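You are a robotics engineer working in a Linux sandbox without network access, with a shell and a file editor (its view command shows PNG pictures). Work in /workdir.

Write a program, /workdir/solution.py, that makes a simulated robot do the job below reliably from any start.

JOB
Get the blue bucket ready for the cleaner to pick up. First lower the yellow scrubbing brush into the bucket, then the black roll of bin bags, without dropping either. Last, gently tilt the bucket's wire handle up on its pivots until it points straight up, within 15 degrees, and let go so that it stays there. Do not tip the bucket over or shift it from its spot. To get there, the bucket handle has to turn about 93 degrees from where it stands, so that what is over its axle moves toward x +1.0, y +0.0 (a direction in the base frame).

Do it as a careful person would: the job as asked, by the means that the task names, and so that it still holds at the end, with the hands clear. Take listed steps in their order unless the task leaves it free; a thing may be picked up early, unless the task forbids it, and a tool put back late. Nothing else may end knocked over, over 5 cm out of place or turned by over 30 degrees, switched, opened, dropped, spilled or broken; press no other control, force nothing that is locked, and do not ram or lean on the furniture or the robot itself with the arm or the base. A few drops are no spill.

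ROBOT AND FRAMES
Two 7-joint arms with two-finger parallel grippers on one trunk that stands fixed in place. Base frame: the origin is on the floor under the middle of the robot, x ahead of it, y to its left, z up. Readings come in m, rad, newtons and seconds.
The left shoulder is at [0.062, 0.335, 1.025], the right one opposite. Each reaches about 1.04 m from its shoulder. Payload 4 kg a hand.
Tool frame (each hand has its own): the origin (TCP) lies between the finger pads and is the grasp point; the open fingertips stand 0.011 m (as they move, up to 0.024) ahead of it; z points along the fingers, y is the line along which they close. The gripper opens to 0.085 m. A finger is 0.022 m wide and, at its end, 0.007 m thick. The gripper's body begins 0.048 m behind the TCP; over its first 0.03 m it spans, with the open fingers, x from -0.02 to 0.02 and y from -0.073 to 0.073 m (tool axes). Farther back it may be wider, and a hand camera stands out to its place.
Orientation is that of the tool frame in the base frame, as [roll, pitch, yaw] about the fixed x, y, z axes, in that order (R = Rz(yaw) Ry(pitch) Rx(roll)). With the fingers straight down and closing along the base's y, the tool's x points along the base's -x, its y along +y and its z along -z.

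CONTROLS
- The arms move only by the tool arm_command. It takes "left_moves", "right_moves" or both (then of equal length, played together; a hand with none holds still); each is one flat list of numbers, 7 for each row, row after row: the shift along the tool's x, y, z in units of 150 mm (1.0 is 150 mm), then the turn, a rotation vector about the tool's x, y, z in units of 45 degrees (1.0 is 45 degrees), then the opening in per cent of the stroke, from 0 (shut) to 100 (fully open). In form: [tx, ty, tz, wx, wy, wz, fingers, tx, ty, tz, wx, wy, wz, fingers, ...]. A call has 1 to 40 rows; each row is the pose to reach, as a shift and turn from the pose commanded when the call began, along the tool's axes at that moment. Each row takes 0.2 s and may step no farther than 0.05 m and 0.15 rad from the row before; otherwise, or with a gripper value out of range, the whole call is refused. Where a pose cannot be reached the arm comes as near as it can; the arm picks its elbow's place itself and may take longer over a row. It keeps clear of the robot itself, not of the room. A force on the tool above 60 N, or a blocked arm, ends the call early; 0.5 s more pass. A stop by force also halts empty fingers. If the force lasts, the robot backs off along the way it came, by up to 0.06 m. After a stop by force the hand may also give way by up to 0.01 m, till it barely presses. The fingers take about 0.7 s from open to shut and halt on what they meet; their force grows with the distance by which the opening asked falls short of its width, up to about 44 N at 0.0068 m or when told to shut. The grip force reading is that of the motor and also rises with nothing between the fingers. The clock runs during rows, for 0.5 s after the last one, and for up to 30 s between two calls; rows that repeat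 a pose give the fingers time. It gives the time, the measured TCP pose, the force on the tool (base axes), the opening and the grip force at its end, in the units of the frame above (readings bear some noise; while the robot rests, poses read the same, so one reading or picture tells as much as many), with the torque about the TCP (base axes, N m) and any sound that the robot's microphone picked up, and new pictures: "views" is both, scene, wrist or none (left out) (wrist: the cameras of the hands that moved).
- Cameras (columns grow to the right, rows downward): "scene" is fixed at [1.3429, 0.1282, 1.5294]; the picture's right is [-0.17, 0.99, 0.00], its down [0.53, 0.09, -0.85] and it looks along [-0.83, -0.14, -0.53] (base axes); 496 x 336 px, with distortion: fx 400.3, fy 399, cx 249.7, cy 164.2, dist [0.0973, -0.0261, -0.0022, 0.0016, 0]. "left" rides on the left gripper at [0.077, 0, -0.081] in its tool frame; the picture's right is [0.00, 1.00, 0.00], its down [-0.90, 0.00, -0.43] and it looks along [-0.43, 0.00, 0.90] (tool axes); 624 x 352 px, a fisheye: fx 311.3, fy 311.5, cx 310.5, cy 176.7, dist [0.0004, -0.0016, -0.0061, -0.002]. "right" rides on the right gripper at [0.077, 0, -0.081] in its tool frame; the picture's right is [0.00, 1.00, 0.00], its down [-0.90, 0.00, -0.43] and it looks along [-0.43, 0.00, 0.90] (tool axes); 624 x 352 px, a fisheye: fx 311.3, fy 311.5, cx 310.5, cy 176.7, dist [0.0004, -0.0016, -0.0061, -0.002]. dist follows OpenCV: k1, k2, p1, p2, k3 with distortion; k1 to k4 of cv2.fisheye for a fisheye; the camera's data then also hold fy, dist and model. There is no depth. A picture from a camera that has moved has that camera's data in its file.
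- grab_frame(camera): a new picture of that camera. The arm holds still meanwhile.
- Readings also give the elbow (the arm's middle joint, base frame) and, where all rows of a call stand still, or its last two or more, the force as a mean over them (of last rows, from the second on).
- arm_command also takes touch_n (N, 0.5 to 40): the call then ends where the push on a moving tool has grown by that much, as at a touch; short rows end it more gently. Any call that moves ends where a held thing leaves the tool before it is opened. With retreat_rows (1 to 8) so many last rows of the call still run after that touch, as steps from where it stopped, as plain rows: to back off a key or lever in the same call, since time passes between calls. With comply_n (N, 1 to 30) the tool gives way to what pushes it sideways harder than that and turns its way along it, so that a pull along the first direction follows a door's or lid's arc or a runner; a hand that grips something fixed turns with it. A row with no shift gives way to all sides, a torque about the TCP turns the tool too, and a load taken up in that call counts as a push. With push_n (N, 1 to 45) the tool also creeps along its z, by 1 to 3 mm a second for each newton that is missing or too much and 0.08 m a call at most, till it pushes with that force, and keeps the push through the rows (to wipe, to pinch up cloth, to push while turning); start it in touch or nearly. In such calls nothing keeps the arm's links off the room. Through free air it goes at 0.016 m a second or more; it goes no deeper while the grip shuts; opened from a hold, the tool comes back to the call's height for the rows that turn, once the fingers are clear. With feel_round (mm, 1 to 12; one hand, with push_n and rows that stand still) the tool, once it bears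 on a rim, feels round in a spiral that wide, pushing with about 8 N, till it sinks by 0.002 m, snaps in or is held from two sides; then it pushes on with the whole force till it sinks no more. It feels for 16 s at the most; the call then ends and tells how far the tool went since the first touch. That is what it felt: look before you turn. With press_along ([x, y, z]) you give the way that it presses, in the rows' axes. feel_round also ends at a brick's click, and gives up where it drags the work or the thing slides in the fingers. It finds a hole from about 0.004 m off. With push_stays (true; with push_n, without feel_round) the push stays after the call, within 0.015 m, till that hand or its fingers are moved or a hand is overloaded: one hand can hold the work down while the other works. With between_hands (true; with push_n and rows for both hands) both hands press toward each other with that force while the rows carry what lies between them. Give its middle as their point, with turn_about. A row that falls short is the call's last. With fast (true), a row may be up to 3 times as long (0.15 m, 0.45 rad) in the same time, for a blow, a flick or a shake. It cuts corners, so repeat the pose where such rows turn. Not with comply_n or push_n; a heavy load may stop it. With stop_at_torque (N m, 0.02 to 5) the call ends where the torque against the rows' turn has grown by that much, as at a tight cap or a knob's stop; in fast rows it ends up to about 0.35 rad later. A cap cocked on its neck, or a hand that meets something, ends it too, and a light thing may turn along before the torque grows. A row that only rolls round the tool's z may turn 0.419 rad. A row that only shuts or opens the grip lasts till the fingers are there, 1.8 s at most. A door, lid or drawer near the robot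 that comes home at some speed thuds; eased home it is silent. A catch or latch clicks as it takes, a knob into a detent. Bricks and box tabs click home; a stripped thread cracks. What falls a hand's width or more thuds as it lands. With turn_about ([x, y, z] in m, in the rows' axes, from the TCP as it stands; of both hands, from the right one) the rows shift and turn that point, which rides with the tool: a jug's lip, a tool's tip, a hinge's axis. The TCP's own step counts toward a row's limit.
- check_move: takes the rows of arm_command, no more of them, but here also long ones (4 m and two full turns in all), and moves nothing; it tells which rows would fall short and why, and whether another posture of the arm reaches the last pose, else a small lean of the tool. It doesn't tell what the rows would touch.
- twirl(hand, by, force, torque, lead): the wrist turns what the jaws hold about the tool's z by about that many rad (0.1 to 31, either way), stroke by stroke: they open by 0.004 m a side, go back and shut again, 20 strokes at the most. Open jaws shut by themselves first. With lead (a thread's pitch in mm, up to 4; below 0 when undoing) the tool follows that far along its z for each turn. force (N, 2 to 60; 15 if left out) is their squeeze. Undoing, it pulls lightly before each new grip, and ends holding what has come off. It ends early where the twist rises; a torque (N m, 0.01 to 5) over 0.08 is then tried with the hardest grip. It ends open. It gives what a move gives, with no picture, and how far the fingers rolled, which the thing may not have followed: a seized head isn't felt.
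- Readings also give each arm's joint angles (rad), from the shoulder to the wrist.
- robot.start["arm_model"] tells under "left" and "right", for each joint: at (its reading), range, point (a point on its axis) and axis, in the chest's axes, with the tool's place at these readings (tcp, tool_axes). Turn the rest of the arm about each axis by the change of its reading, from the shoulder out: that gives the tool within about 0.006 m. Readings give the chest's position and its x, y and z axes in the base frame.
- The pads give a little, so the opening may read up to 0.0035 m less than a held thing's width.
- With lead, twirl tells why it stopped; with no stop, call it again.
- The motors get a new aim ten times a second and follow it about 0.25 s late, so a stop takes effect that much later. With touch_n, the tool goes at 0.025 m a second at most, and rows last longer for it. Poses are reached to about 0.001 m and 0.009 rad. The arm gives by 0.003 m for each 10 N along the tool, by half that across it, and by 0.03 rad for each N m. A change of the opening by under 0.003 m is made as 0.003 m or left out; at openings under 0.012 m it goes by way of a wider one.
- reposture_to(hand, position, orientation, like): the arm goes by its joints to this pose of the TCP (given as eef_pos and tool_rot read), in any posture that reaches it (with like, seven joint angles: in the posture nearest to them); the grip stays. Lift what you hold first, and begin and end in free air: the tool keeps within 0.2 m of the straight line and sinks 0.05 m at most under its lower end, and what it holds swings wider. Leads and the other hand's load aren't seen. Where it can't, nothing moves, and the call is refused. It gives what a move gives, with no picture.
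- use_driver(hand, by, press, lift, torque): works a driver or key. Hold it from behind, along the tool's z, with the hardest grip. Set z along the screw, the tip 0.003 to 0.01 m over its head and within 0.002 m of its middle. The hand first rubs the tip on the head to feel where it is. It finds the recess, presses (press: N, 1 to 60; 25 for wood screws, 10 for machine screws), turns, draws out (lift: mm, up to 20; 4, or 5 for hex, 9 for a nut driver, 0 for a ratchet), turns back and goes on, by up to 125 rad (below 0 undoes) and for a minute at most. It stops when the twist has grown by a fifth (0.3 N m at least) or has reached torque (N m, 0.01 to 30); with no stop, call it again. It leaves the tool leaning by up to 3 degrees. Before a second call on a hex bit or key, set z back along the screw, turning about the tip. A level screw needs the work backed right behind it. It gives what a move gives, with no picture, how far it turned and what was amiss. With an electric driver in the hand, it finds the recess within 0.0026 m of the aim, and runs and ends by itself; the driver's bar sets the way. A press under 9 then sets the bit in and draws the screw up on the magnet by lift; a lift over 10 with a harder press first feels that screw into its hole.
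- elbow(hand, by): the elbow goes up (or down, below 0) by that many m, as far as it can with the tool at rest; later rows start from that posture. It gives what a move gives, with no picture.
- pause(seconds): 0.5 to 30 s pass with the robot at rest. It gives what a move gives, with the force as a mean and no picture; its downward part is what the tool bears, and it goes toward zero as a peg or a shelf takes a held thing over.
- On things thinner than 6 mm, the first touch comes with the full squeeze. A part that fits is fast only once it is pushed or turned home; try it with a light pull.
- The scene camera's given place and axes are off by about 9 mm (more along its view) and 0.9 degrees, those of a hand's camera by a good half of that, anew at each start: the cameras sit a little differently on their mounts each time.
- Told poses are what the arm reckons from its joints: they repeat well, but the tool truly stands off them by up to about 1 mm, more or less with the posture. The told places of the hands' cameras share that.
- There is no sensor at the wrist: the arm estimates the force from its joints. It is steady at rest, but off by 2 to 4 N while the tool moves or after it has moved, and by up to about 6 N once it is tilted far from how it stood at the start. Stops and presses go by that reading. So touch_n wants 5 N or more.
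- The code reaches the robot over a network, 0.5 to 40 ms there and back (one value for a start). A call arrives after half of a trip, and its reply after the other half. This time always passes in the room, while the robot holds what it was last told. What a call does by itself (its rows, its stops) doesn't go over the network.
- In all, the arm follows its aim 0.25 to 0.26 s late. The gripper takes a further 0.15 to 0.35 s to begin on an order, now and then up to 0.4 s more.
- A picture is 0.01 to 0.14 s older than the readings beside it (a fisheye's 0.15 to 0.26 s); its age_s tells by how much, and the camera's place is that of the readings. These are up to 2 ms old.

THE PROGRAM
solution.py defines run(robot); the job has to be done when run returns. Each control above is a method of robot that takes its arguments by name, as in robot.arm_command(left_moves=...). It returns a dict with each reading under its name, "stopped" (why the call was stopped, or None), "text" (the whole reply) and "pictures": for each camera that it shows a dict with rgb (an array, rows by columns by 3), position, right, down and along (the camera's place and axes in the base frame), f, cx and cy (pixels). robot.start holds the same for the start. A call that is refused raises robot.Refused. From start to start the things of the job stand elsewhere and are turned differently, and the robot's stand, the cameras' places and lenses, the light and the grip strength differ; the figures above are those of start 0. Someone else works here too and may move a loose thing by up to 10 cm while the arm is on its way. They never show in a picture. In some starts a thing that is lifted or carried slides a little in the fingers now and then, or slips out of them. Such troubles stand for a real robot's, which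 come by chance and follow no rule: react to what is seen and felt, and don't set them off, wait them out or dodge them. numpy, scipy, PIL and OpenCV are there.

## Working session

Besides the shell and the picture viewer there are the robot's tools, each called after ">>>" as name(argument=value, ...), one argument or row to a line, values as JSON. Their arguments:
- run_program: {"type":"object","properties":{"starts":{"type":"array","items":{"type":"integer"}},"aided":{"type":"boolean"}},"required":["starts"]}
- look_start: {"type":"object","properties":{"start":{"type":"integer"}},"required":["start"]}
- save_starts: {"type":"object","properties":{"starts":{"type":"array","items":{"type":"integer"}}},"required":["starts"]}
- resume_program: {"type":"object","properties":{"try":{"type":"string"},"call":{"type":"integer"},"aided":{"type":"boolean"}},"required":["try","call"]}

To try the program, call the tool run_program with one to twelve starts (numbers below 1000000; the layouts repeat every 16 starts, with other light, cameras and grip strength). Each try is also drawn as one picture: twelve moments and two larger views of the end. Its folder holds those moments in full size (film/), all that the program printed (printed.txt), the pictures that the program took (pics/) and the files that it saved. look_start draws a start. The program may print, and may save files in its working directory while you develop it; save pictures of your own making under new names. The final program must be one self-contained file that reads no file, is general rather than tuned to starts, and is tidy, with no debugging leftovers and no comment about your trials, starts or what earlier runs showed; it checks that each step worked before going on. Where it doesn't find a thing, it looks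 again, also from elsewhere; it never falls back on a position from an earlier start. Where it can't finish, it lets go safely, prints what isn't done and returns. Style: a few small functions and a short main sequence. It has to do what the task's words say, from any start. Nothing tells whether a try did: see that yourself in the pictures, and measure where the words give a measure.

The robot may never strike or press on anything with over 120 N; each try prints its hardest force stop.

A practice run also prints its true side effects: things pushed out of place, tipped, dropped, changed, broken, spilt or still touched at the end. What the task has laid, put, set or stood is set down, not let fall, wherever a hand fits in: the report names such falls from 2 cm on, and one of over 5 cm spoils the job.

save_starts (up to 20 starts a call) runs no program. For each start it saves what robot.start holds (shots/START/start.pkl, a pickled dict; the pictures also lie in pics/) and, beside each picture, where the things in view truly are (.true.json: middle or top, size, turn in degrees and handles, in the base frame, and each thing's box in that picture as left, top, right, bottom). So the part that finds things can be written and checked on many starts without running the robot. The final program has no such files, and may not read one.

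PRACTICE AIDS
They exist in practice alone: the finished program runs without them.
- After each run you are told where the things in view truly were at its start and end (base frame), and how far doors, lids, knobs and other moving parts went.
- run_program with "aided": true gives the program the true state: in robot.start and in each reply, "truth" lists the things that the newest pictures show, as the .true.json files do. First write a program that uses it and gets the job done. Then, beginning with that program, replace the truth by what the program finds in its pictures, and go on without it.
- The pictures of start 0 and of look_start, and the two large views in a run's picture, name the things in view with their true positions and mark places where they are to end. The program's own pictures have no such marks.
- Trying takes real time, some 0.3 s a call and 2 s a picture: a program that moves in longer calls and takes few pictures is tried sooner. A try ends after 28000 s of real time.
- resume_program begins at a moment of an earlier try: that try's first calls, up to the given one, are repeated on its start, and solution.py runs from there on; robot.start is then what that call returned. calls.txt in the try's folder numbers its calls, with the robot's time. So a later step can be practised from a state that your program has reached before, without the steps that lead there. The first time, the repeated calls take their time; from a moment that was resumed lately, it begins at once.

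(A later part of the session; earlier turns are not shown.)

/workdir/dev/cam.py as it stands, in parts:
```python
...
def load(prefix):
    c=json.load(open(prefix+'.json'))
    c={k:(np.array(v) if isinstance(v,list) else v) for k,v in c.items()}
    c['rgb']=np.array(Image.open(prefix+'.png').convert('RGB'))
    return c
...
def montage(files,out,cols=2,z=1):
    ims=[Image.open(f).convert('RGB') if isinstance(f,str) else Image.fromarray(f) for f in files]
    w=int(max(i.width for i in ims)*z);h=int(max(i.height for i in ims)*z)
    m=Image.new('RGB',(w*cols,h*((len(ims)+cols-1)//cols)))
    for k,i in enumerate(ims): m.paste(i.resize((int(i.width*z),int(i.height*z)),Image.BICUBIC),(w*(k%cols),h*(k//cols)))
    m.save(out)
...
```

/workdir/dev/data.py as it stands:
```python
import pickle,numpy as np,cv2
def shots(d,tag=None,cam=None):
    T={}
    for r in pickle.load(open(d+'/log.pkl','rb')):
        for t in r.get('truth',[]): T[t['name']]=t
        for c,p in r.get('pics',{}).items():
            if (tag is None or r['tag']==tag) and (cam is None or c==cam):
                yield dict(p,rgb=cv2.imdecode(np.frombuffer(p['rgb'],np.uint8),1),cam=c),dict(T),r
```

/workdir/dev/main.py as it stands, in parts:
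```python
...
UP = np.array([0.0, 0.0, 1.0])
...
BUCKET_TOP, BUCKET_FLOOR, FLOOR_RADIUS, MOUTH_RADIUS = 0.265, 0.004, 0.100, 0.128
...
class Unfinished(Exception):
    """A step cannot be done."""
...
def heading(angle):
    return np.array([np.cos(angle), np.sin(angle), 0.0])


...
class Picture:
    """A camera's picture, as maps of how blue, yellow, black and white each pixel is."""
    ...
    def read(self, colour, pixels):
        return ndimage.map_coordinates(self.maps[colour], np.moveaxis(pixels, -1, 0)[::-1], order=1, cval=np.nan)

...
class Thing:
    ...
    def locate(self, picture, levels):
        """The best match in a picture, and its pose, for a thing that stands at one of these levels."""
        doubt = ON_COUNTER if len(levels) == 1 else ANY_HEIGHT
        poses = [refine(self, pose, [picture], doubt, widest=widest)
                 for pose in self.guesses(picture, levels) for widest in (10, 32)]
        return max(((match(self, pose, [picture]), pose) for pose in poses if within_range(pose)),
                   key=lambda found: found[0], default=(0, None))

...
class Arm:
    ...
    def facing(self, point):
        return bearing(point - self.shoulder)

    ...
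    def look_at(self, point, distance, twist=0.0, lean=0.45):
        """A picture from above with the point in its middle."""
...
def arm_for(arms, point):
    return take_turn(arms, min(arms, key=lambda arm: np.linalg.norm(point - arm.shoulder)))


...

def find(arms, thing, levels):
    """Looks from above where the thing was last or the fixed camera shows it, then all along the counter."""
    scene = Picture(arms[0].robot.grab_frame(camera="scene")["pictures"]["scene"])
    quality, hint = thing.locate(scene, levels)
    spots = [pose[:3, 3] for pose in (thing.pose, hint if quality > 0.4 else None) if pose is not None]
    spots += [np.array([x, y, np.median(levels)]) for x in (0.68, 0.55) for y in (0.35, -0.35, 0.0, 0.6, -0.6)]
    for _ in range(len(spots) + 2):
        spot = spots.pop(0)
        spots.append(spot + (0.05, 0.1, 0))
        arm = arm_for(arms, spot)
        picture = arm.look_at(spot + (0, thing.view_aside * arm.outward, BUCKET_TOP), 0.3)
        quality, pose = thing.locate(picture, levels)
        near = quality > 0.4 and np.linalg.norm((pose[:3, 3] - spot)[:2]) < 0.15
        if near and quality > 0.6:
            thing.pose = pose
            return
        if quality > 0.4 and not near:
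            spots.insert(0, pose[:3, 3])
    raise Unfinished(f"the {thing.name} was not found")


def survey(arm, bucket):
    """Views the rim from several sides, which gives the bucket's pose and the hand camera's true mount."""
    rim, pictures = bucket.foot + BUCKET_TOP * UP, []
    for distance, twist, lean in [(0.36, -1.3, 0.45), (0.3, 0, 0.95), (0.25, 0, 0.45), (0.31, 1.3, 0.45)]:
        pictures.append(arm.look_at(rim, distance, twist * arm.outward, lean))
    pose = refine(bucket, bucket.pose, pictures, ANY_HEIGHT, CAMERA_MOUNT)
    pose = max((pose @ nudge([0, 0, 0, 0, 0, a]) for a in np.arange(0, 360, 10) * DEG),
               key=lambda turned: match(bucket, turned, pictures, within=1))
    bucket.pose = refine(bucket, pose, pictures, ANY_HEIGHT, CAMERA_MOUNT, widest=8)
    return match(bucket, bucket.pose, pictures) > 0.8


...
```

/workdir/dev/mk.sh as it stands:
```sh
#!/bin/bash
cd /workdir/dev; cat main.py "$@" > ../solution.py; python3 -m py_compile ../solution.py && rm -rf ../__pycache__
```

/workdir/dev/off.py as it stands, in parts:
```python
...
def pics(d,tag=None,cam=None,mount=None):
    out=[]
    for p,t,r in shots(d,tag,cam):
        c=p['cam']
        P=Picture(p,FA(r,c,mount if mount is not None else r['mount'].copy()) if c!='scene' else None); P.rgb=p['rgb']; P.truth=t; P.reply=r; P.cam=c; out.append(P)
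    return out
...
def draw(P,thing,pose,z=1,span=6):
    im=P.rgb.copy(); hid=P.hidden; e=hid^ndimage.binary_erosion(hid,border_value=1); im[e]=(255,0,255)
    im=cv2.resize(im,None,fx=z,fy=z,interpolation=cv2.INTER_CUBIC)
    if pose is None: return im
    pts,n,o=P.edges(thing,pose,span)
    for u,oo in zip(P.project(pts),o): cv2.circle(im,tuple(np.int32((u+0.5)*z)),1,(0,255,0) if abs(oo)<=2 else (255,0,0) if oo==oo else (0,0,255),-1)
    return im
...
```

View /workdir/runs/008_start2/film.png

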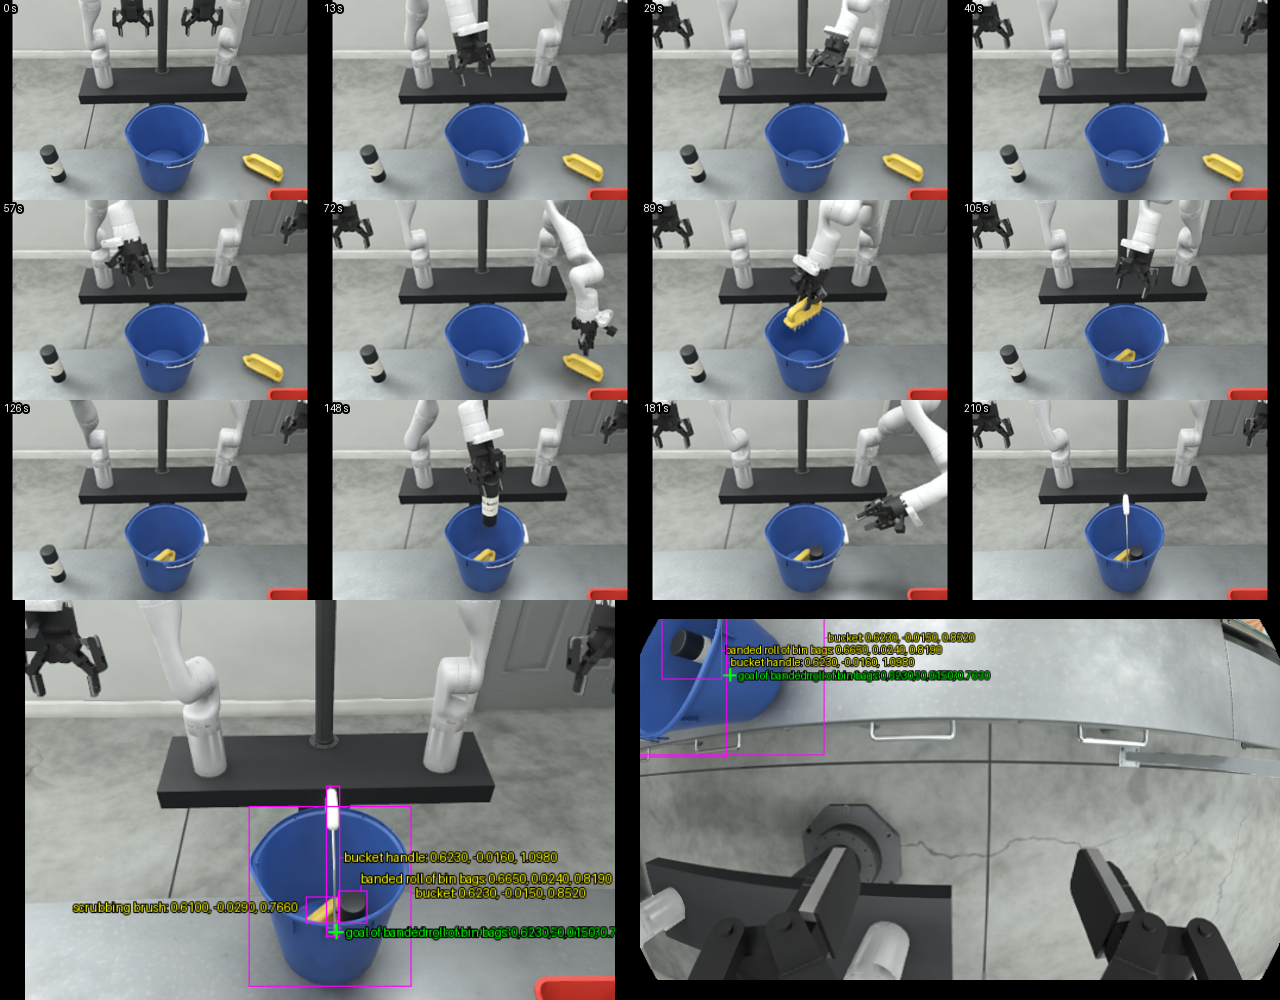

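```bash
cd /workdir/dev; cat > show.py <<'E'
from off import *
import sys
d=sys.argv[1]; idx=[int(a) for a in sys.argv[2].split(',')]; cols=int(sys.argv[3]) if len(sys.argv)>3 else 3; z=float(sys.argv[4]) if len(sys.argv)>4 else 1
Ps=pics('/workdir/runs/'+d)
montage([draw(Ps[i],None,None) for i in idx],'../pics/z.png',cols,z)
E
python3 show.py 008_start0 17,19,20,23,25,26; grep -n "NOT-OK\|locate\|handle \|survey True" ../runs/008_start2/log.txt | cut -c1-170
```

```text
2:   locate bucket 0.96 [ 0.632 -0.032  0.747] yaw -1 err [  8.6 -16.9  27.3] true yaw 179.0 tilt 0 cpu 0.1
6:   locate bucket 0.83 [ 0.628 -0.019  0.721] yaw 5 err [ 4.9 -3.5  1.3] true yaw 179.0 tilt 0 cpu 0.2
16:   survey True [ 0.623 -0.016  0.72 ] yaw -90 err [ 0.4 -0.6  0.5] true yaw 179.0 tilt 0 [-0.61  -3.786  0.658 -6.853 -2.633  4.311]
26:   survey True [ 0.623 -0.016  0.721] yaw -90 err [-0.2 -0.8  0.5] true yaw 179.0 tilt 0 [-1.682  2.784  0.22  -3.249 -6.41  -3.195]
28:   locate brush 1.0 [0.627 0.38  0.721] yaw -128 err [-11.4  -7.1   0.5] true yaw -128.0 tilt 0 cpu 0.1
32:   locate brush 1.0 [0.639 0.387 0.721] yaw -128 err [0.5 0.  0.5] true yaw -128.0 tilt 0 cpu 0.4
46:l set_down:brush t 97.3 n 19 p [ 0.614 -0.032  0.807] err [1 0 7] op 0.0259 F [0.1, -0.2, -0.5] q [0.5, 0.9, 0.0, 1.4, -0.4, 0.6, 0.6] stopped in row 18 (left hand): t
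51:   locate brush 1.0 [ 0.61  -0.027  0.724] yaw 132 err [0.5 2.1 0.2] true yaw 132.0 tilt 0 cpu 0.1
54:   locate roll of bin bags 0.89 [ 0.632 -0.475  0.72 ] yaw -1 err [-10.3 -26.7   0.3] true yaw 34.0 tilt 0 cpu 0.1
58:   locate roll of bin bags 0.18 [ 0.799 -0.281  0.72 ] yaw 1 err [156.8 167.5   0.3] true yaw 34.0 tilt 0 cpu 0.1
62:   locate roll of bin bags 0  cpu 0.1
66:   locate roll of bin bags 0.83 [ 0.643 -0.449  0.72 ] yaw 5 err [ 0.5 -0.9  0.3] true yaw 34.0 tilt 0 cpu 0.1
83:r set_down:roll  t 159.2 n 19 p [0.666 0.025 0.883] err [1 0 5] op 0.0511 F [-1.0, 0.7, 0.4] q [0.9, 0.8, 0.6, 1.4, -0.8, 0.6, 0.6] stopped in row 19 (right hand): the
90:l raise_handle t 175.3 n 18 p [0.595 0.004 1.148] err [ 1  1 -1] op 0.0851 F [0.6, -0.9, -0.5] q [0.7, 0.4, 0.2, 1.1, -0.1, 1.2, 0.1]   
93:l raise_handle t 181.1 n 18 p [0.625 0.195 1.021] err [ 0 -1 -1] op 0.0605 F [-0.3, -0.5, 0.3] q [-0.2, 0.8, 0.1, 1.2, -1.0, 1.5, 0.5]   
95:   handle 93.0 true 93.0
96:l raise_handle t 186.0 n 10 p [0.624 0.131 0.976] err [0 1 0] op 0.0605 F [0.1, -1.8, 0.0] q [-0.1, 0.8, 0.0, 1.3, -1.0, 1.4, 0.5]   
97:l raise_handle t 194.6 n 40 p [0.624 0.029 1.11 ] err [1 0 0] op 0.0605 F [-0.2, -0.8, -0.1] q [0.3, 0.7, 0.2, 0.8, -0.7, 1.5, -0.2]   
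98:l raise_handle t 198.1 n 15 p [ 0.623 -0.033  1.121] err [-1  0  0] op 0.0605 F [0.8, 0.2, -2.1] q [0.4, 0.8, 0.2, 0.5, -0.6, 1.7, -0.4]   
99:l raise_handle t 200.4 n 9 p [ 0.625 -0.002  1.161] err [1 0 1] op 0.0605 F [0.7, -2.1, -1.6] q [0.4, 0.8, 0.2, 0.4, -0.6, 1.8, -0.4]   
100:l raise_handle t 202.5 n 8 p [0.623 0.02  1.206] err [ 0 -1  0] op 0.0605 F [0.9, -2.4, -1.1] q [0.3, 0.7, 0.2, 0.4, -0.6, 1.8, -0.4]   
102:   handle -1.0 true -0.4
```

View /workdir/pics/z.png

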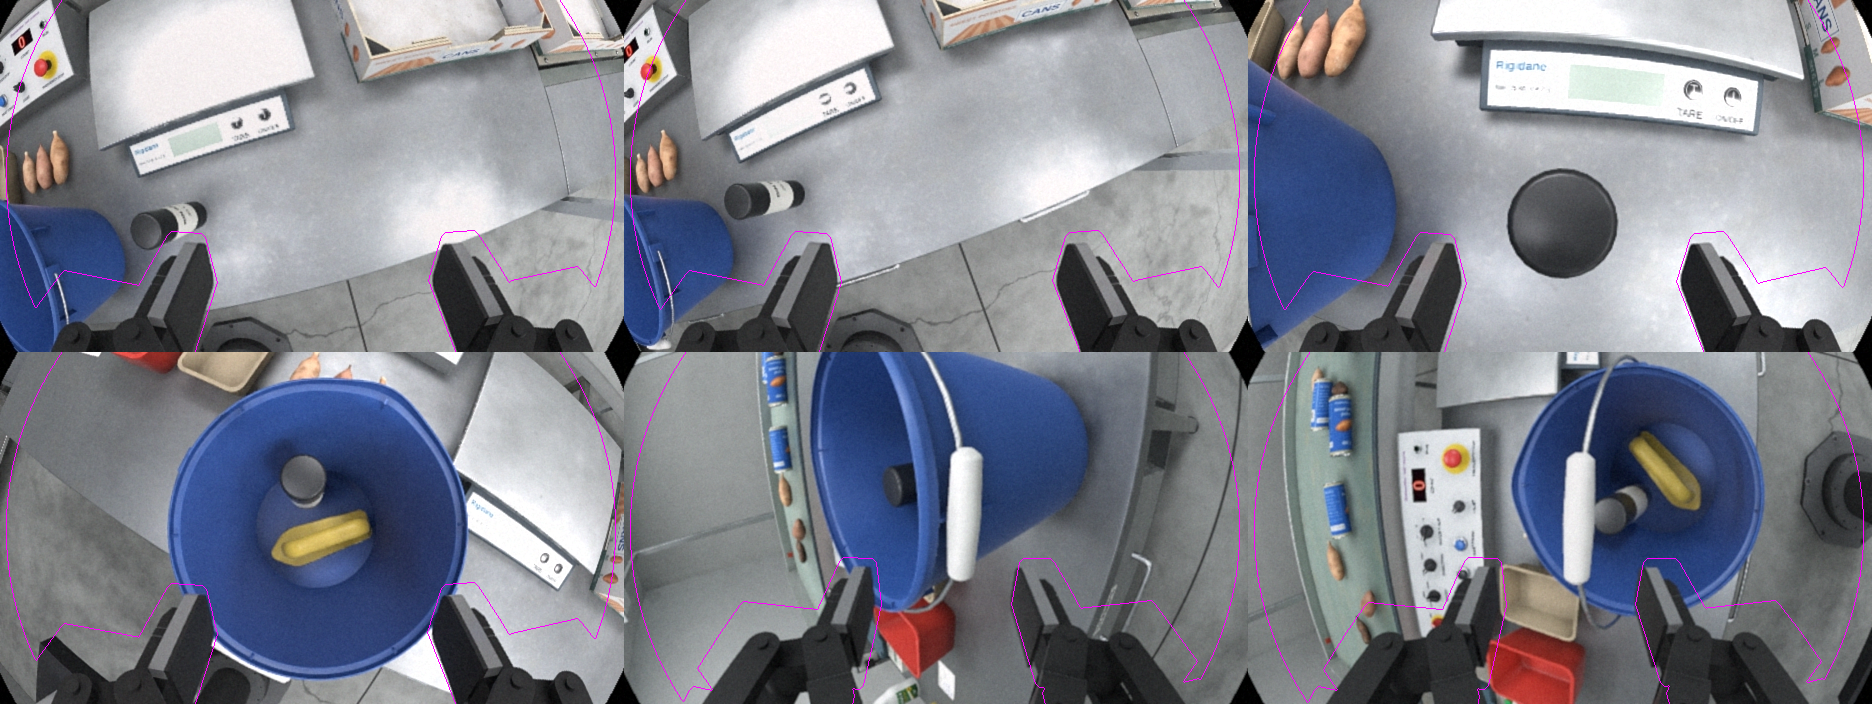

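```bash
cd /workdir/dev; python3 - <<'E'
s=open('main.py').read()
a=s.index("def find(arms"); b=s.index("def survey")
s=s[:a]+'''def find(arms, thing, levels):
    """Looks from above where the thing was last or the fixed camera shows it, then all along the counter."""
    scene = Picture(arms[0].robot.grab_frame(camera="scene")["pictures"]["scene"])
    quality, hint = thing.locate(scene, levels)
    spots = [pose[:3, 3] for pose in (thing.pose, hint if quality > 0.5 else None) if pose is not None]
    spots += [np.array([x, y, np.median(levels)]) for x in (0.7, 0.6) for y in (-0.35, 0.35, 0.0, -0.6, 0.6)]
    for count, spot in enumerate(spots):
        arm = arm_for(arms, spot)
        ahead = arm.facing(spot)
        aim = spot + thing.view_aside * arm.outward * heading(ahead + np.pi / 2) - 0.3 * thing.view_aside * heading(ahead)
        quality, pose = thing.locate(arm.look_at(aim + BUCKET_TOP * UP, 0.3), levels)
        if quality > 0.6 and np.linalg.norm((pose[:3, 3] - spot)[:2]) < 0.15:
            thing.pose = pose
            return
        if quality > 0.45 and count < 12:
            spots.insert(count + 1, pose[:3, 3] + (0.03, 0, 0))
    raise Unfinished(f"the {thing.name} was not found")


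'''+s[b:]
open('main.py','w').write(s)
E
./mk.sh wrap.py
```

```text
(no output)
```

>>> run_program(
  starts=[5,10,11,13,4,3],
  aided=true,
)

```text
start 5: the program ran to its end; ended at 194 s after 97 calls; force stops 0; side effects: none; picture: runs/009_start5/film.png
truly, at the start (base frame, m): scrubbing brush middle [0.627, 0.343, 0.762], turned 12.0 degrees; bucket middle [0.681, 0.035, 0.852], turned -172.0 degrees; banded roll of bin bags middle [0.783, -0.242, 0.815], turned 149.0 degrees; bucket handle middle [0.663, 0.166, 0.958], turned to 93.0 degrees (shut 93.0, open -93.0)
truly, at the end (base frame, m): scrubbing brush middle [0.668, 0.021, 0.766], turned -43.0 degrees; bucket middle [0.681, 0.035, 0.852], turned -172.0 degrees; banded roll of bin bags middle [0.72, 0.075, 0.819], turned 174.0 degrees; bucket handle middle [0.681, 0.032, 1.098], turned to -1.0 degrees (shut 93.0, open -93.0)
truly, parts that move: bucket handle turns from 93 (shut) to -93 (open) degrees: 93 at the start, -1 to 93 on the way, -1 at the end; stamp drawer slides from 0 (shut) to 380 (open) mm: 0 at the start, 0 to 0 on the way, 0 at the end; punnet drawer slides from 0 (shut) to 380 (open) mm: 0 at the start, 0 to 0 on the way, 0 at the end; tare key slides from 0 (shut) to 2 (open) mm: -0 at the start, -0 to -0 on the way, -0 at the end; scale power key slides from 0 (shut) to 2 (open) mm: -0 at the start, -0 to -0 on the way, -0 at the end; emergency stop slides from 0 (shut) to 7 (open) mm: 0 at the start, 0 to 0 on the way, 0 at the end; inspection light switch turns from 0 (shut) to 90 (open) degrees: 0 at the start, 0 to 0 on the way, 0 at the end; count reset button slides from 0 (shut) to 3 (open) mm: -0 at the start, -0 to -0 on the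 way, -0 at the end
Done: brush and roll are in the bucket, and its handle stands upright.

start 10: the program ran to its end; ended at 195 s after 94 calls; force stops 0; side effects: none; picture: runs/009_start10/film.png
truly, at the start (base frame, m): scrubbing brush middle [0.759, 0.483, 0.762], turned 73.0 degrees; bucket middle [0.72, 0.0, 0.852], turned -90.0 degrees; banded roll of bin bags middle [0.724, -0.404, 0.815], turned 5.0 degrees; bucket handle middle [0.587, 0.0, 0.958], turned to 93.0 degrees (shut 93.0, open -93.0)
truly, at the end (base frame, m): scrubbing brush middle [0.707, -0.015, 0.766], turned -48.0 degrees; bucket middle [0.72, 0.0, 0.852], turned -90.0 degrees; banded roll of bin bags middle [0.762, 0.04, 0.819], turned 41.0 degrees; bucket handle middle [0.721, 0.0, 1.098], turned to -0.3 degrees (shut 93.0, open -93.0)
truly, parts that move: bucket handle turns from 93 (shut) to -93 (open) degrees: 93 at the start, -0.3 to 93 on the way, -0.3 at the end; print button slides from 0 (shut) to 3 (open) mm: -0 at the start, -0 to -0 on the way, -0 at the end; label drawer slides from 0 (shut) to 380 (open) mm: 0 at the start, 0 to 0 on the way, 0 at the end; stamp drawer slides from 0 (shut) to 380 (open) mm: 0 at the start, 0 to 0 on the way, 0 at the end; start button slides from 0 (shut) to 3 (open) mm: -0 at the start, -0 to -0 on the way, -0 at the end; stop button slides from 0 (shut) to 3 (open) mm: -0 at the start, -0 to -0 on the way, -0 at the end; printer lid turns from 0 (shut) to 100 (open) degrees: -0 at the start, -0 to -0 on the way, -0 at the end; punnet drawer slides from 0 (shut) to 380 (open) mm: 0 at the start, 0 to 0 on the way, 0 at the end
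Done: brush and roll are in the bucket, and its handle stands upright.

start 11: the program ran to its end; ended at 196 s after 97 calls; force stops 0; side effects: none; picture: runs/009_start11/film.png
truly, at the start (base frame, m): scrubbing brush middle [0.737, 0.45, 0.762], turned 51.0 degrees; bucket middle [0.7, 0.03, 0.852], turned 174.0 degrees; banded roll of bin bags middle [0.767, -0.335, 0.815], turned -107.0 degrees; bucket handle middle [0.713, 0.162, 0.958], turned to 93.0 degrees (shut 93.0, open -93.0)
truly, at the end (base frame, m): scrubbing brush middle [0.686, 0.014, 0.766], turned -44.0 degrees; bucket middle [0.7, 0.03, 0.852], turned 174.0 degrees; banded roll of bin bags middle [0.743, 0.073, 0.819], turned -74.0 degrees; bucket handle middle [0.7, 0.028, 1.098], turned to -0.6 degrees (shut 93.0, open -93.0)
truly, parts that move: bucket handle turns from 93 (shut) to -93 (open) degrees: 93 at the start, -0.6 to 93 on the way, -0.6 at the end; print button slides from 0 (shut) to 3 (open) mm: -0 at the start, -0 to -0 on the way, -0 at the end; stamp drawer slides from 0 (shut) to 380 (open) mm: 0 at the start, 0 to 0 on the way, 0 at the end; label drawer slides from 0 (shut) to 380 (open) mm: 0 at the start, 0 to 0 on the way, 0 at the end; start button slides from 0 (shut) to 3 (open) mm: -0 at the start, -0 to -0 on the way, -0 at the end; stop button slides from 0 (shut) to 3 (open) mm: -0 at the start, -0 to -0 on the way, -0 at the end; punnet drawer slides from 0 (shut) to 380 (open) mm: 0 at the start, 0 to 0 on the way, 0 at the end; tare key slides from 0 (shut) to 2 (open) mm: -0 at the start, -0 to -0 on the way, -0 at the end
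Done: brush and roll are in the bucket, and its handle stands upright.

start 13: the program ran to its end; ended at 319 s after 166 calls; force stops 0; side effects: none; picture: runs/009_start13/film.png
truly, at the start (base frame, m): scrubbing brush middle [0.735, 0.211, 0.762], turned -53.0 degrees; bucket middle [0.74, -0.083, 0.852], turned -90.0 degrees; banded roll of bin bags middle [0.728, -0.465, 0.815], turned 140.0 degrees; bucket handle middle [0.607, -0.084, 0.958], turned to 93.0 degrees (shut 93.0, open -93.0)
truly, at the end (base frame, m): scrubbing brush middle [0.728, -0.095, 0.766], turned -49.0 degrees; bucket middle [0.74, -0.083, 0.852], turned -90.0 degrees; banded roll of bin bags middle [0.73, -0.463, 0.815], turned 140.0 degrees; bucket handle middle [0.607, -0.084, 0.958], turned to 93.0 degrees (shut 93.0, open -93.0)
truly, parts that move: bucket handle turns from 93 (shut) to -93 (open) degrees: 93 at the start, 93 to 93 on the way, 93 at the end; stamp drawer slides from 0 (shut) to 380 (open) mm: 0 at the start, 0 to 0 on the way, 0 at the end; punnet drawer slides from 0 (shut) to 380 (open) mm: 0 at the start, 0 to 0 on the way, 0 at the end; tare key slides from 0 (shut) to 2 (open) mm: -0 at the start, -0 to -0 on the way, -0 at the end; scale power key slides from 0 (shut) to 2 (open) mm: -0 at the start, -0 to -0 on the way, -0 at the end; cloth drawer slides from 0 (shut) to 380 (open) mm: 0 at the start, 0 to 0 on the way, 0 at the end
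Not done: put the roll in, stand the handle up (the roll of bin bags did not get into the bucket).

start 4: the program ran to its end; ended at 193 s after 99 calls; force stops 0; side effects: none; picture: runs/009_start4/film.png
truly, at the start (base frame, m): scrubbing brush middle [0.786, 0.458, 0.762], turned -90.0 degrees; bucket middle [0.672, 0.026, 0.852], turned 8.0 degrees; banded roll of bin bags middle [0.638, -0.346, 0.815], turned -110.0 degrees; bucket handle middle [0.691, -0.106, 0.958], turned to 93.0 degrees (shut 93.0, open -93.0)
truly, at the end (base frame, m): scrubbing brush middle [0.66, 0.009, 0.766], turned 131.0 degrees; bucket middle [0.672, 0.026, 0.852], turned 8.0 degrees; banded roll of bin bags middle [0.713, 0.068, 0.819], turned -76.0 degrees; bucket handle middle [0.672, 0.026, 1.098], turned to 0.2 degrees (shut 93.0, open -93.0)
truly, parts that move: bucket handle turns from 93 (shut) to -93 (open) degrees: 93 at the start, 0.2 to 93 on the way, 0.2 at the end; print button slides from 0 (shut) to 3 (open) mm: -0 at the start, -0 to -0 on the way, -0 at the end; label drawer slides from 0 (shut) to 380 (open) mm: 0 at the start, 0 to 0 on the way, 0 at the end; start button slides from 0 (shut) to 3 (open) mm: -0 at the start, -0 to -0 on the way, -0 at the end; stop button slides from 0 (shut) to 3 (open) mm: -0 at the start, -0 to -0 on the way, -0 at the end; printer lid turns from 0 (shut) to 100 (open) degrees: -0 at the start, -0 to -0 on the way, -0 at the end; jog button slides from 0 (shut) to 3 (open) mm: -0 at the start, -0 to -0 on the way, -0 at the end; punnet drawer slides from 0 (shut) to 380 (open) mm: 0 at the start, 0 to 0 on the way, 0 at the end
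Done: brush and roll are in the bucket, and its handle stands upright.

start 3: the program ran to its end; ended at 178 s after 100 calls; force stops 0; side effects: none; picture: runs/009_start3/film.png
truly, at the start (base frame, m): scrubbing brush middle [0.731, 0.413, 0.762], turned -168.0 degrees; bucket middle [0.72, 0.05, 0.852], turned -90.0 degrees; banded roll of bin bags middle [0.689, -0.154, 0.815], turned -3.0 degrees; bucket handle middle [0.587, 0.05, 0.958], turned to 93.0 degrees (shut 93.0, open -93.0)
truly, at the end (base frame, m): scrubbing brush middle [0.711, 0.033, 0.766], turned 138.0 degrees; bucket middle [0.72, 0.05, 0.852], turned -90.0 degrees; banded roll of bin bags middle [0.689, -0.154, 0.815], turned -3.0 degrees; bucket handle middle [0.587, 0.05, 0.958], turned to 93.0 degrees (shut 93.0, open -93.0)
truly, parts that move: bucket handle turns from 93 (shut) to -93 (open) degrees: 93 at the start, 93 to 93 on the way, 93 at the end; stamp drawer slides from 0 (shut) to 380 (open) mm: 0 at the start, 0 to 0 on the way, 0 at the end; print button slides from 0 (shut) to 3 (open) mm: -0 at the start, -0 to -0 on the way, -0 at the end; stop button slides from 0 (shut) to 3 (open) mm: -0 at the start, -0 to -0 on the way, -0 at the end; start button slides from 0 (shut) to 3 (open) mm: -0 at the start, -0 to -0 on the way, -0 at the end; label drawer slides from 0 (shut) to 380 (open) mm: 0 at the start, 0 to 0 on the way, 0 at the end; jog button slides from 0 (shut) to 3 (open) mm: -0 at the start, -0 to -0 on the way, -0 at the end; punnet drawer slides from 0 (shut) to 380 (open) mm: 0 at the start, 0 to 0 on the way, 0 at the end
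Not done: put the roll in, stand the handle up (the roll of bin bags was not found).
```

```bash
cd /workdir; for s in 5 10 11 4; do echo == $s; grep "NOT-OK\|track\|handle \|survey True" runs/009_start$s/log.txt | grep -v "raise_handle\|set_down" | cut -c1-130; done; echo == 13; grep -A70 "scene find:roll" runs/009_start13/log.txt | head -42 | cut -c1-170; echo == 3;  grep -A70 "scene find:roll" runs/009_start3/log.txt | grep "locate\|picture"| cut -c1-170
```

```text
== 5
   survey True [0.682 0.034 0.72 ] yaw -81 err [ 0.6 -0.9 -0.1] true yaw -172.0 tilt 0 [  2.701  -1.677   1.763 -11.186  -2.87   -
   survey True [0.681 0.035 0.721] yaw -82 err [-0.4 -0.5  1.1] true yaw -172.0 tilt 0 [ 2.837  0.974 -3.239  2.863  1.878  4.583]
   track brush moved 0.0017 q 0.9 [0.629 0.343 0.72 ] yaw 12 err [ 1.6 -0.1  0.2] true yaw 12.0 tilt 0
   track brush moved 0.0014 q 0.97 [0.628 0.343 0.719] yaw 13 err [ 0.8 -0.2 -1. ] true yaw 12.0 tilt 0
   track bucket moved 0.0021 q 0.92 [0.682 0.034 0.72 ] yaw -81 err [ 0.8 -0.9  0.3] true yaw -172.0 tilt 0
   track roll of bin bags moved 0.0062 q 1.0 [ 0.783 -0.242  0.719] yaw 16 err [ 0.3 -0.4 -1.2] true yaw 149.0 tilt 0
   track roll of bin bags moved 0.0018 q 1.0 [ 0.783 -0.243  0.717] yaw 14 err [-0.  -0.5 -2.6] true yaw 149.0 tilt 0
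   track bucket moved 0.0029 q 0.93 [0.682 0.035 0.721] yaw -81 err [ 1.3 -0.4  0.6] true yaw -172.0 tilt 0
   track bucket moved 0.0027 q 1.0 [0.682 0.034 0.72 ] yaw -81 err [ 0.5 -0.5  0.3] true yaw -172.0 tilt 0
   handle 93.0 true 93.0
   handle -1.0 true -1.0
== 10
   survey True [ 0.718 -0.     0.72 ] yaw 1 err [-1.5 -0.5 -0.2] true yaw -90.0 tilt 0 [-1.7    2.537 -2.331  5.853  8.319  0.282]
   survey True [ 0.719 -0.     0.72 ] yaw 0 err [-1.1 -0.1  0.4] true yaw -90.0 tilt 0 [-0.703 -8.736  1.15   1.493  3.677  2.837]
   track brush moved 0.0023 q 0.87 [0.757 0.482 0.72 ] yaw 73 err [-1.7 -0.5 -0.3] true yaw 73.0 tilt 0
   track brush moved 0.0011 q 0.95 [0.757 0.482 0.719] yaw 73 err [-2.2 -0.8 -1. ] true yaw 73.0 tilt 0
   track bucket moved 0.0006 q 0.98 [ 0.719 -0.     0.72 ] yaw 0 err [-1.5 -0.1  0.1] true yaw -90.0 tilt 0
   track roll of bin bags moved 0.0075 q 1.0 [ 0.723 -0.402  0.719] yaw 8 err [-1.4  1.7 -1.5] true yaw 5.0 tilt 0
   track roll of bin bags moved 0.003 q 0.84 [ 0.722 -0.402  0.717] yaw 5 err [-2.3  2.4 -2.7] true yaw 5.0 tilt 0
   track bucket moved 0.0022 q 1.0 [0.72 0.   0.72] yaw -0 err [0.1 0.5 0.2] true yaw -90.0 tilt 0
   track bucket moved 0.0014 q 1.0 [ 0.719 -0.     0.72 ] yaw -0 err [-1.1 -0.3  0.4] true yaw -90.0 tilt 0
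   handle 93.0 true 93.0
   handle 0.0 true -0.3
== 11
   survey True [0.699 0.029 0.719] yaw -95 err [-0.5 -0.5 -0.5] true yaw 174.0 tilt 0 [ 5.703  1.59   7.422  3.224 -2.955 -0.13 ]
   survey True [0.699 0.029 0.721] yaw -95 err [-0.8 -0.8  0.9] true yaw 174.0 tilt 0 [ 2.173 -1.646 -3.609 -4.981  1.122  0.457]
   track brush moved 0.0026 q 0.88 [0.738 0.45  0.72 ] yaw 51 err [ 0.6 -0.2 -0.3] true yaw 51.0 tilt 0
   track brush moved 0.0015 q 0.94 [0.738 0.449 0.719] yaw 51 err [ 0.6 -1.1 -1.4] true yaw 51.0 tilt 0
   track bucket moved 0.0011 q 0.91 [0.699 0.029 0.72 ] yaw -95 err [-0.8 -0.8 -0.2] true yaw 174.0 tilt 0
   track roll of bin bags moved 0.0017 q 1.0 [ 0.767 -0.336  0.718] yaw 3 err [-0.4 -1.  -1.6] true yaw -107.0 tilt 0
   track roll of bin bags moved 0.0032 q 0.92 [ 0.766 -0.336  0.717] yaw -2 err [-0.9 -1.2 -2.9] true yaw -107.0 tilt 0
   track bucket moved 0.0063 q 0.94 [0.701 0.03  0.72 ] yaw -97 err [ 1.  -0.3  0.3] true yaw 174.0 tilt 0
   track bucket moved 0.0045 q 0.95 [0.701 0.03  0.721] yaw -95 err [ 0.7 -0.3  0.7] true yaw 174.0 tilt 0
   track bucket moved 0.0021 q 1.0 [0.699 0.03  0.72 ] yaw -95 err [-0.7 -0.2  0.2] true yaw 174.0 tilt 0
   handle 92.0 true 93.0
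   handle -1.0 true -0.6
== 4
   survey True [0.673 0.026 0.72 ] yaw 98 err [ 1.  -0.5  0.3] true yaw 8.0 tilt 0 [ 2.156 -0.355  2.666 -6.518  9.185 -1.814]
   survey True [0.672 0.024 0.721] yaw 98 err [-0.  -1.9  0.7] true yaw 8.0 tilt 0 [ 0.127 -1.251  6.468  1.226  3.02  -6.955]
   track brush moved 0.0015 q 0.89 [0.787 0.458 0.72 ] yaw -90 err [ 0.9 -0.2 -0.3] true yaw -90.0 tilt 0
   track brush moved 0.001 q 0.99 [0.787 0.457 0.719] yaw -90 err [ 1.4 -0.6 -0.9] true yaw -90.0 tilt 0
   track bucket moved 0.009 q 0.96 [0.673 0.025 0.72 ] yaw 101 err [ 1.  -1.1  0.1] true yaw 8.0 tilt 0
   track bucket moved 0.001 q 0.97 [0.673 0.025 0.72 ] yaw 101 err [ 1.2 -1.1 -0.2] true yaw 8.0 tilt 0
   track roll of bin bags moved 0.0083 q 1.0 [ 0.637 -0.348  0.718] yaw 17 err [-0.8 -2.1 -1.8] true yaw -110.0 tilt 0
   track roll of bin bags moved 0.004 q 1.0 [ 0.637 -0.348  0.717] yaw 25 err [-1.  -2.  -2.7] true yaw -110.0 tilt 0
   track roll of bin bags moved 0.0008 q 0.94 [ 0.637 -0.348  0.717] yaw 25 err [-1.5 -2.2 -3. ] true yaw -110.0 tilt 0
   track bucket moved 0.0037 q 0.94 [0.674 0.025 0.72 ] yaw 100 err [ 1.6 -1.5  0.1] true yaw 8.0 tilt 0
   track bucket moved 0.0053 q 1.0 [0.672 0.024 0.721] yaw 98 err [ 0.  -2.2  0.6] true yaw 8.0 tilt 0
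   handle 93.0 true 93.0
   handle 0.0 true 0.2
== 13
   picture 16 scene find:roll 
   locate roll of bin bags 0.88 [ 0.722 -0.472  0.721] yaw -0 err [-6.2 -7.   0.6] true yaw 140.0 tilt 0 cpu 0.1
l park t 111.0 n 21 p [0.393 0.485 1.192] err [ 0  1 -2] op 0.0853 F [0.5, -0.9, -1.6] q [0.1, -0.1, 0.6, 1.5, -0.1, 1.4, 0.5]   
r find:roll  t 113.8 n 11 p [ 0.582 -0.652  1.178] err [1 2 0] op 0.0853 F [4.6, 2.0, 1.6] q [2.1, -0.5, 2.3, 1.0, 0.5, 1.3, -0.2]   
   picture 17 right find:roll 
   locate roll of bin bags 0.9 [ 0.728 -0.468  0.721] yaw 5 err [-0.2 -3.5  0.6] true yaw 140.0 tilt 0 cpu 0.1
r pick_up:roll  t 116.4 n 5 p [ 0.582 -0.652  1.178] err [0 0 0] op 0.0853 F [4.9, 1.7, 1.7] q [2.1, -0.5, 2.3, 1.0, 0.5, 1.3, -0.2]   
r pick_up:roll  t 119.8 n 14 p [ 0.709 -0.464  0.951] err [0 0 0] op 0.0853 F [3.7, 0.3, 3.8] q [2.5, -0.7, 2.4, 1.5, 0.8, 0.7, -0.6]   
   picture 18 right pick_up:roll 
   track roll of bin bags moved 0.0076 q 1.0 [ 0.729 -0.465  0.719] yaw 13 err [ 1.5 -0.1 -1.1] true yaw 140.0 tilt 0
r pick_up:roll  t 124.5 n 10 p [ 0.73  -0.465  0.879] err [1 1 0] op 0.0853 F [1.1, -0.5, 1.7] q [2.5, -0.8, 2.5, 1.5, 0.9, 0.5, -0.7]   
   picture 19 right pick_up:roll 
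   track roll of bin bags moved 0.0041 q 0.93 [ 0.729 -0.465  0.717] yaw 19 err [ 0.9  0.3 -3.3] true yaw 140.0 tilt 0
r pick_up:roll  t 127.7 n 5 p [ 0.73  -0.465  0.879] err [0 0 0] op 0.0516 F [1.2, 0.3, 2.8] q [2.5, -0.8, 2.5, 1.5, 0.9, 0.5, -0.7]   
r lower_in:roll  t 131.2 n 15 p [ 0.729 -0.465  1.194] err [-1  0  0] op 0.0516 F [3.8, -0.8, -0.3] q [2.6, -0.7, 2.2, 0.8, 0.6, 1.4, -0.2]   
r lower_in:roll  t 135.6 n 19 p [ 0.751 -0.168  1.201] err [  2 -94  -1] op 0.0516 F [1.8, 0.4, 0.4] q [3.1, -0.9, 1.6, 0.5, 1.3, 1.7, -0.2]  [('right hand out of reach, 
r lower_in:roll  t 136.8 n 7 p [ 0.751 -0.163  1.201] err [  2 -90  -1] op 0.0516 F [2.3, -0.1, -1.8] q [3.1, -0.9, 1.6, 0.5, 1.3, 1.6, -0.2]  [('right hand out of reach,
r lower_in:roll  t 137.9 n 6 p [ 0.751 -0.16   1.201] err [  2 -86  -1] op 0.0516 F [1.4, 1.1, 0.5] q [3.1, -0.9, 1.6, 0.5, 1.2, 1.6, -0.2]  [('right hand out of reach, a
r lower_in:roll  t 139.0 n 6 p [ 0.751 -0.156  1.201] err [  2 -82  -1] op 0.0516 F [3.8, 0.5, 0.7] q [3.1, -0.9, 1.6, 0.5, 1.2, 1.6, -0.2]  [('right hand out of reach, a
r lower_in:roll  t 145.0 n 27 p [ 0.729 -0.466  0.919] err [-1 -1  0] op 0.0516 F [3.5, 1.6, 2.3] q [2.3, -1.1, 1.7, 1.5, 1.5, 1.1, -0.9]   
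r set_down:roll  t 149.4 n 19 p [ 0.73  -0.465  0.879] err [1 0 8] op 0.0516 F [2.1, -0.9, 2.0] q [2.3, -1.2, 1.8, 1.5, 1.6, 1.1, -0.9] stopped in row 19 (right hand): th
r set_down:roll  t 151.3 n 5 p [ 0.73  -0.465  0.879] err [0 0 0] op 0.0699 F [2.4, -0.8, 1.8] q [2.3, -1.2, 1.8, 1.5, 1.6, 1.1, -0.9]   
r lower_in:roll  t 153.2 n 5 p [ 0.73  -0.465  0.879] err [0 0 0] op 0.0848 F [2.4, -0.5, 1.5] q [2.3, -1.2, 1.8, 1.5, 1.6, 1.1, -0.9]   
r lower_in:roll  t 155.3 n 8 p [ 0.729 -0.464  1.076] err [-1  1  0] op 0.0848 F [3.5, -0.1, 3.0] q [2.3, -0.9, 1.6, 1.2, 1.3, 1.3, -0.6]   
r lies_in:roll  t 158.9 n 15 p [ 0.709 -0.096  1.148] err [ 2 -1  0] op 0.0848 F [1.0, -1.0, 1.7] q [3.1, -0.9, 1.6, 0.8, 1.2, 1.6, -0.4]   
   picture 20 right lies_in:roll 
   lies_in False
   picture 21 scene find:roll 
   locate roll of bin bags 0.88 [ 0.722 -0.473  0.721] yaw -1 err [-6.6 -7.3  0.6] true yaw 140.0 tilt 0 cpu 0.1
r find:roll  t 164.6 n 20 p [ 0.594 -0.649  1.175] err [ 3 -1  0] op 0.0848 F [2.2, 0.5, 2.4] q [2.0, -0.8, 1.5, 1.0, 1.2, 1.6, -0.5]   
   picture 22 right find:roll 
   locate roll of bin bags 0.9 [ 0.728 -0.469  0.721] yaw 17 err [-0.6 -3.1  0.5] true yaw 140.0 tilt 0 cpu 0.1
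r pick_up:roll  t 167.3 n 5 p [ 0.594 -0.649  1.175] err [0 0 0] op 0.0848 F [2.1, 0.1, 2.1] q [2.0, -0.8, 1.5, 1.0, 1.2, 1.6, -0.5]   
r pick_up:roll  t 170.6 n 13 p [ 0.71  -0.466  0.949] err [ 1 -1 -1] op 0.0848 F [4.0, -0.5, 3.7] q [2.2, -1.1, 1.7, 1.5, 1.5, 1.2, -0.9]   
   picture 23 right pick_up:roll 
   track roll of bin bags moved 0.0087 q 1.0 [ 0.73  -0.466  0.719] yaw 28 err [ 0.9  0.3 -1.2] true yaw 140.0 tilt 0
r pick_up:roll  t 172.9 n 4 p [ 0.71  -0.462  0.948] err [0 0 0] op 0.0848 F [2.2, -1.3, 4.2] q [2.3, -1.1, 1.7, 1.5, 1.5, 1.2, -0.9]   
   picture 24 right pick_up:roll 
   track roll of bin bags moved 0.0049 q 1.0 [ 0.73  -0.466  0.717] yaw 38 err [ 0.9  0.3 -2.7] true yaw 140.0 tilt 0
r pick_up:roll  t 177.6 n 10 p [ 0.73  -0.466  0.877] err [0 0 0] op 0.0848 F [4.6, 0.2, 2.1] q [2.3, -1.2, 1.8, 1.5, 1.6, 1.1, -0.9]   
   picture 25 right pick_up:roll 
   track roll of bin bags moved 0.0021 q 0.92 [ 0.73  -0.465  0.716] yaw 35 err [ 0.5  0.7 -3.5] true yaw 140.0 tilt 0
== 3
   picture 16 scene find:roll 
   locate roll of bin bags 0.47 [0.691 0.302 0.721] yaw 2 err [  1.8 456.    1.3] true yaw -3.0 tilt 0 cpu 0.1
   picture 17 right find:roll 
   locate roll of bin bags 0.18 [ 0.83  -0.179  0.721] yaw -1 err [140.9 -25.5   1.3] true yaw -3.0 tilt 0 cpu 0.1
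   picture 18 left find:roll 
   locate roll of bin bags 0  cpu 0.1
   picture 19 right find:roll 
   locate roll of bin bags 0.7 [ 0.689 -0.155  0.721] yaw -1 err [-0.3 -0.5  1.3] true yaw -3.0 tilt 0 cpu 0.1
   picture 20 right find:roll 
   locate roll of bin bags 0.39 [0.995 0.114 0.721] yaw 0 err [306.  267.9   1.3] true yaw -3.0 tilt 0 cpu 0.1
   picture 21 right find:roll 
   locate roll of bin bags 0  cpu 0.1
   picture 22 left find:roll 
   locate roll of bin bags 0.15 [0.851 0.516 0.721] yaw -1 err [161.9 670.2   1.3] true yaw -3.0 tilt 0 cpu 0.1
   picture 23 right find:roll 
   locate roll of bin bags 0.9 [ 0.688 -0.16   0.721] yaw 4 err [-1.1 -6.   1.2] true yaw -3.0 tilt 0 cpu 0.1
   picture 24 right find:roll 
   locate roll of bin bags 0.27 [0.996 0.114 0.721] yaw -1 err [307.1 267.7   1.3] true yaw -3.0 tilt 0 cpu 0.1
   picture 25 left find:roll 
   locate roll of bin bags 0  cpu 0.1
   picture 26 right find:roll 
   locate roll of bin bags 0.18 [ 0.923 -0.503  0.721] yaw -1 err [ 234.  -348.6    1.3] true yaw -3.0 tilt 0 cpu 0.1
   picture 27 right find:roll 
   locate roll of bin bags 0  cpu 0.1
   picture 28 left find:roll 
   locate roll of bin bags 0.3 [0.895 0.369 0.721] yaw 1 err [206.1 522.7   1.3] true yaw -3.0 tilt 0 cpu 0.1
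```

```bash
cd /workdir; grep "^r " runs/009_start13/log.txt | head -12 | cut -c1-170; python3 - <<'E'
import pickle,numpy as np
st=pickle.load(open('shots/13/start.pkl','rb'))
for s in ('left','right'): print(s,{k:np.round(v,3).tolist() for k,v in st['arm_model'][s].items()})
for k in range(20):
    st=pickle.load(open(f'shots/{k}/start.pkl','rb')); print(k,st['left_eef_pos'],st['right_eef_pos'],np.round(st['left_joint angles'],1),np.round(st['right_joint angles'],1),st['chest position'])
E
cd dev; python3 show.py 009_start3 17,19,20,23 2
```

```text
r find:bucke t 13.2 n 29 p [ 0.698 -0.108  1.168] err [1 0 0] op 0.0853 F [2.0, 0.2, 4.9] q [0.7, 0.7, 1.2, 0.8, -0.9, 1.5, 0.4]   
r park t 18.4 n 17 p [ 0.395 -0.481  1.194] err [0 0 0] op 0.0853 F [1.4, 0.2, 3.9] q [1.3, 0.2, 2.2, 1.5, -0.4, 1.5, 0.8]   
r survey t 46.7 n 22 p [ 0.633 -0.043  1.21 ] err [ 0  0 -3] op 0.0853 F [4.1, 0.8, 0.9] q [0.9, 0.6, 1.1, 0.7, -0.7, 1.6, 1.5]   
r survey t 51.2 n 15 p [ 0.625 -0.126  1.137] err [0 0 0] op 0.0853 F [3.0, 0.5, 0.2] q [1.4, 0.3, 1.3, 1.9, -1.1, 0.4, 1.0]   
r survey t 54.3 n 7 p [ 0.707 -0.095  1.128] err [0 1 0] op 0.0853 F [2.2, -0.6, -0.7] q [0.8, 0.8, 1.2, 0.9, -0.9, 1.4, 0.4]   
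r survey t 58.4 n 13 p [ 0.691 -0.159  1.17 ] err [0 0 0] op 0.0853 F [0.1, 1.1, 1.1] q [0.7, 0.7, 1.4, 0.9, -1.0, 1.6, -0.8]   
r park t 63.9 n 17 p [ 0.394 -0.48   1.194] err [-1  0  0] op 0.0853 F [2.1, -0.9, 0.2] q [1.4, 0.2, 2.3, 1.5, -0.4, 1.5, 0.8]   
r find:roll  t 113.8 n 11 p [ 0.582 -0.652  1.178] err [1 2 0] op 0.0853 F [4.6, 2.0, 1.6] q [2.1, -0.5, 2.3, 1.0, 0.5, 1.3, -0.2]   
r pick_up:roll  t 116.4 n 5 p [ 0.582 -0.652  1.178] err [0 0 0] op 0.0853 F [4.9, 1.7, 1.7] q [2.1, -0.5, 2.3, 1.0, 0.5, 1.3, -0.2]   
r pick_up:roll  t 119.8 n 14 p [ 0.709 -0.464  0.951] err [0 0 0] op 0.0853 F [3.7, 0.3, 3.8] q [2.5, -0.7, 2.4, 1.5, 0.8, 0.7, -0.6]   
r pick_up:roll  t 124.5 n 10 p [ 0.73  -0.465  0.879] err [1 1 0] op 0.0853 F [1.1, -0.5, 1.7] q [2.5, -0.8, 2.5, 1.5, 0.9, 0.5, -0.7]   
r pick_up:roll  t 127.7 n 5 p [ 0.73  -0.465  0.879] err [0 0 0] op 0.0516 F [1.2, 0.3, 2.8] q [2.5, -0.8, 2.5, 1.5, 0.9, 0.5, -0.7]   Traceback (most recent call last):
  File "<stdin>", line 3, in <module>
    return _wrapfunc(a, 'round', decimals=decimals, out=out)
    return _wrapit(obj, method, *args, **kwds)
    result = getattr(arr, method)(*args, **kwds)
numpy._core._exceptions._UFuncOutputCastingError: Cannot cast ufunc 'multiply' output from dtype('float64') to dtype('bool') with casting rule 'same_kind'
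```

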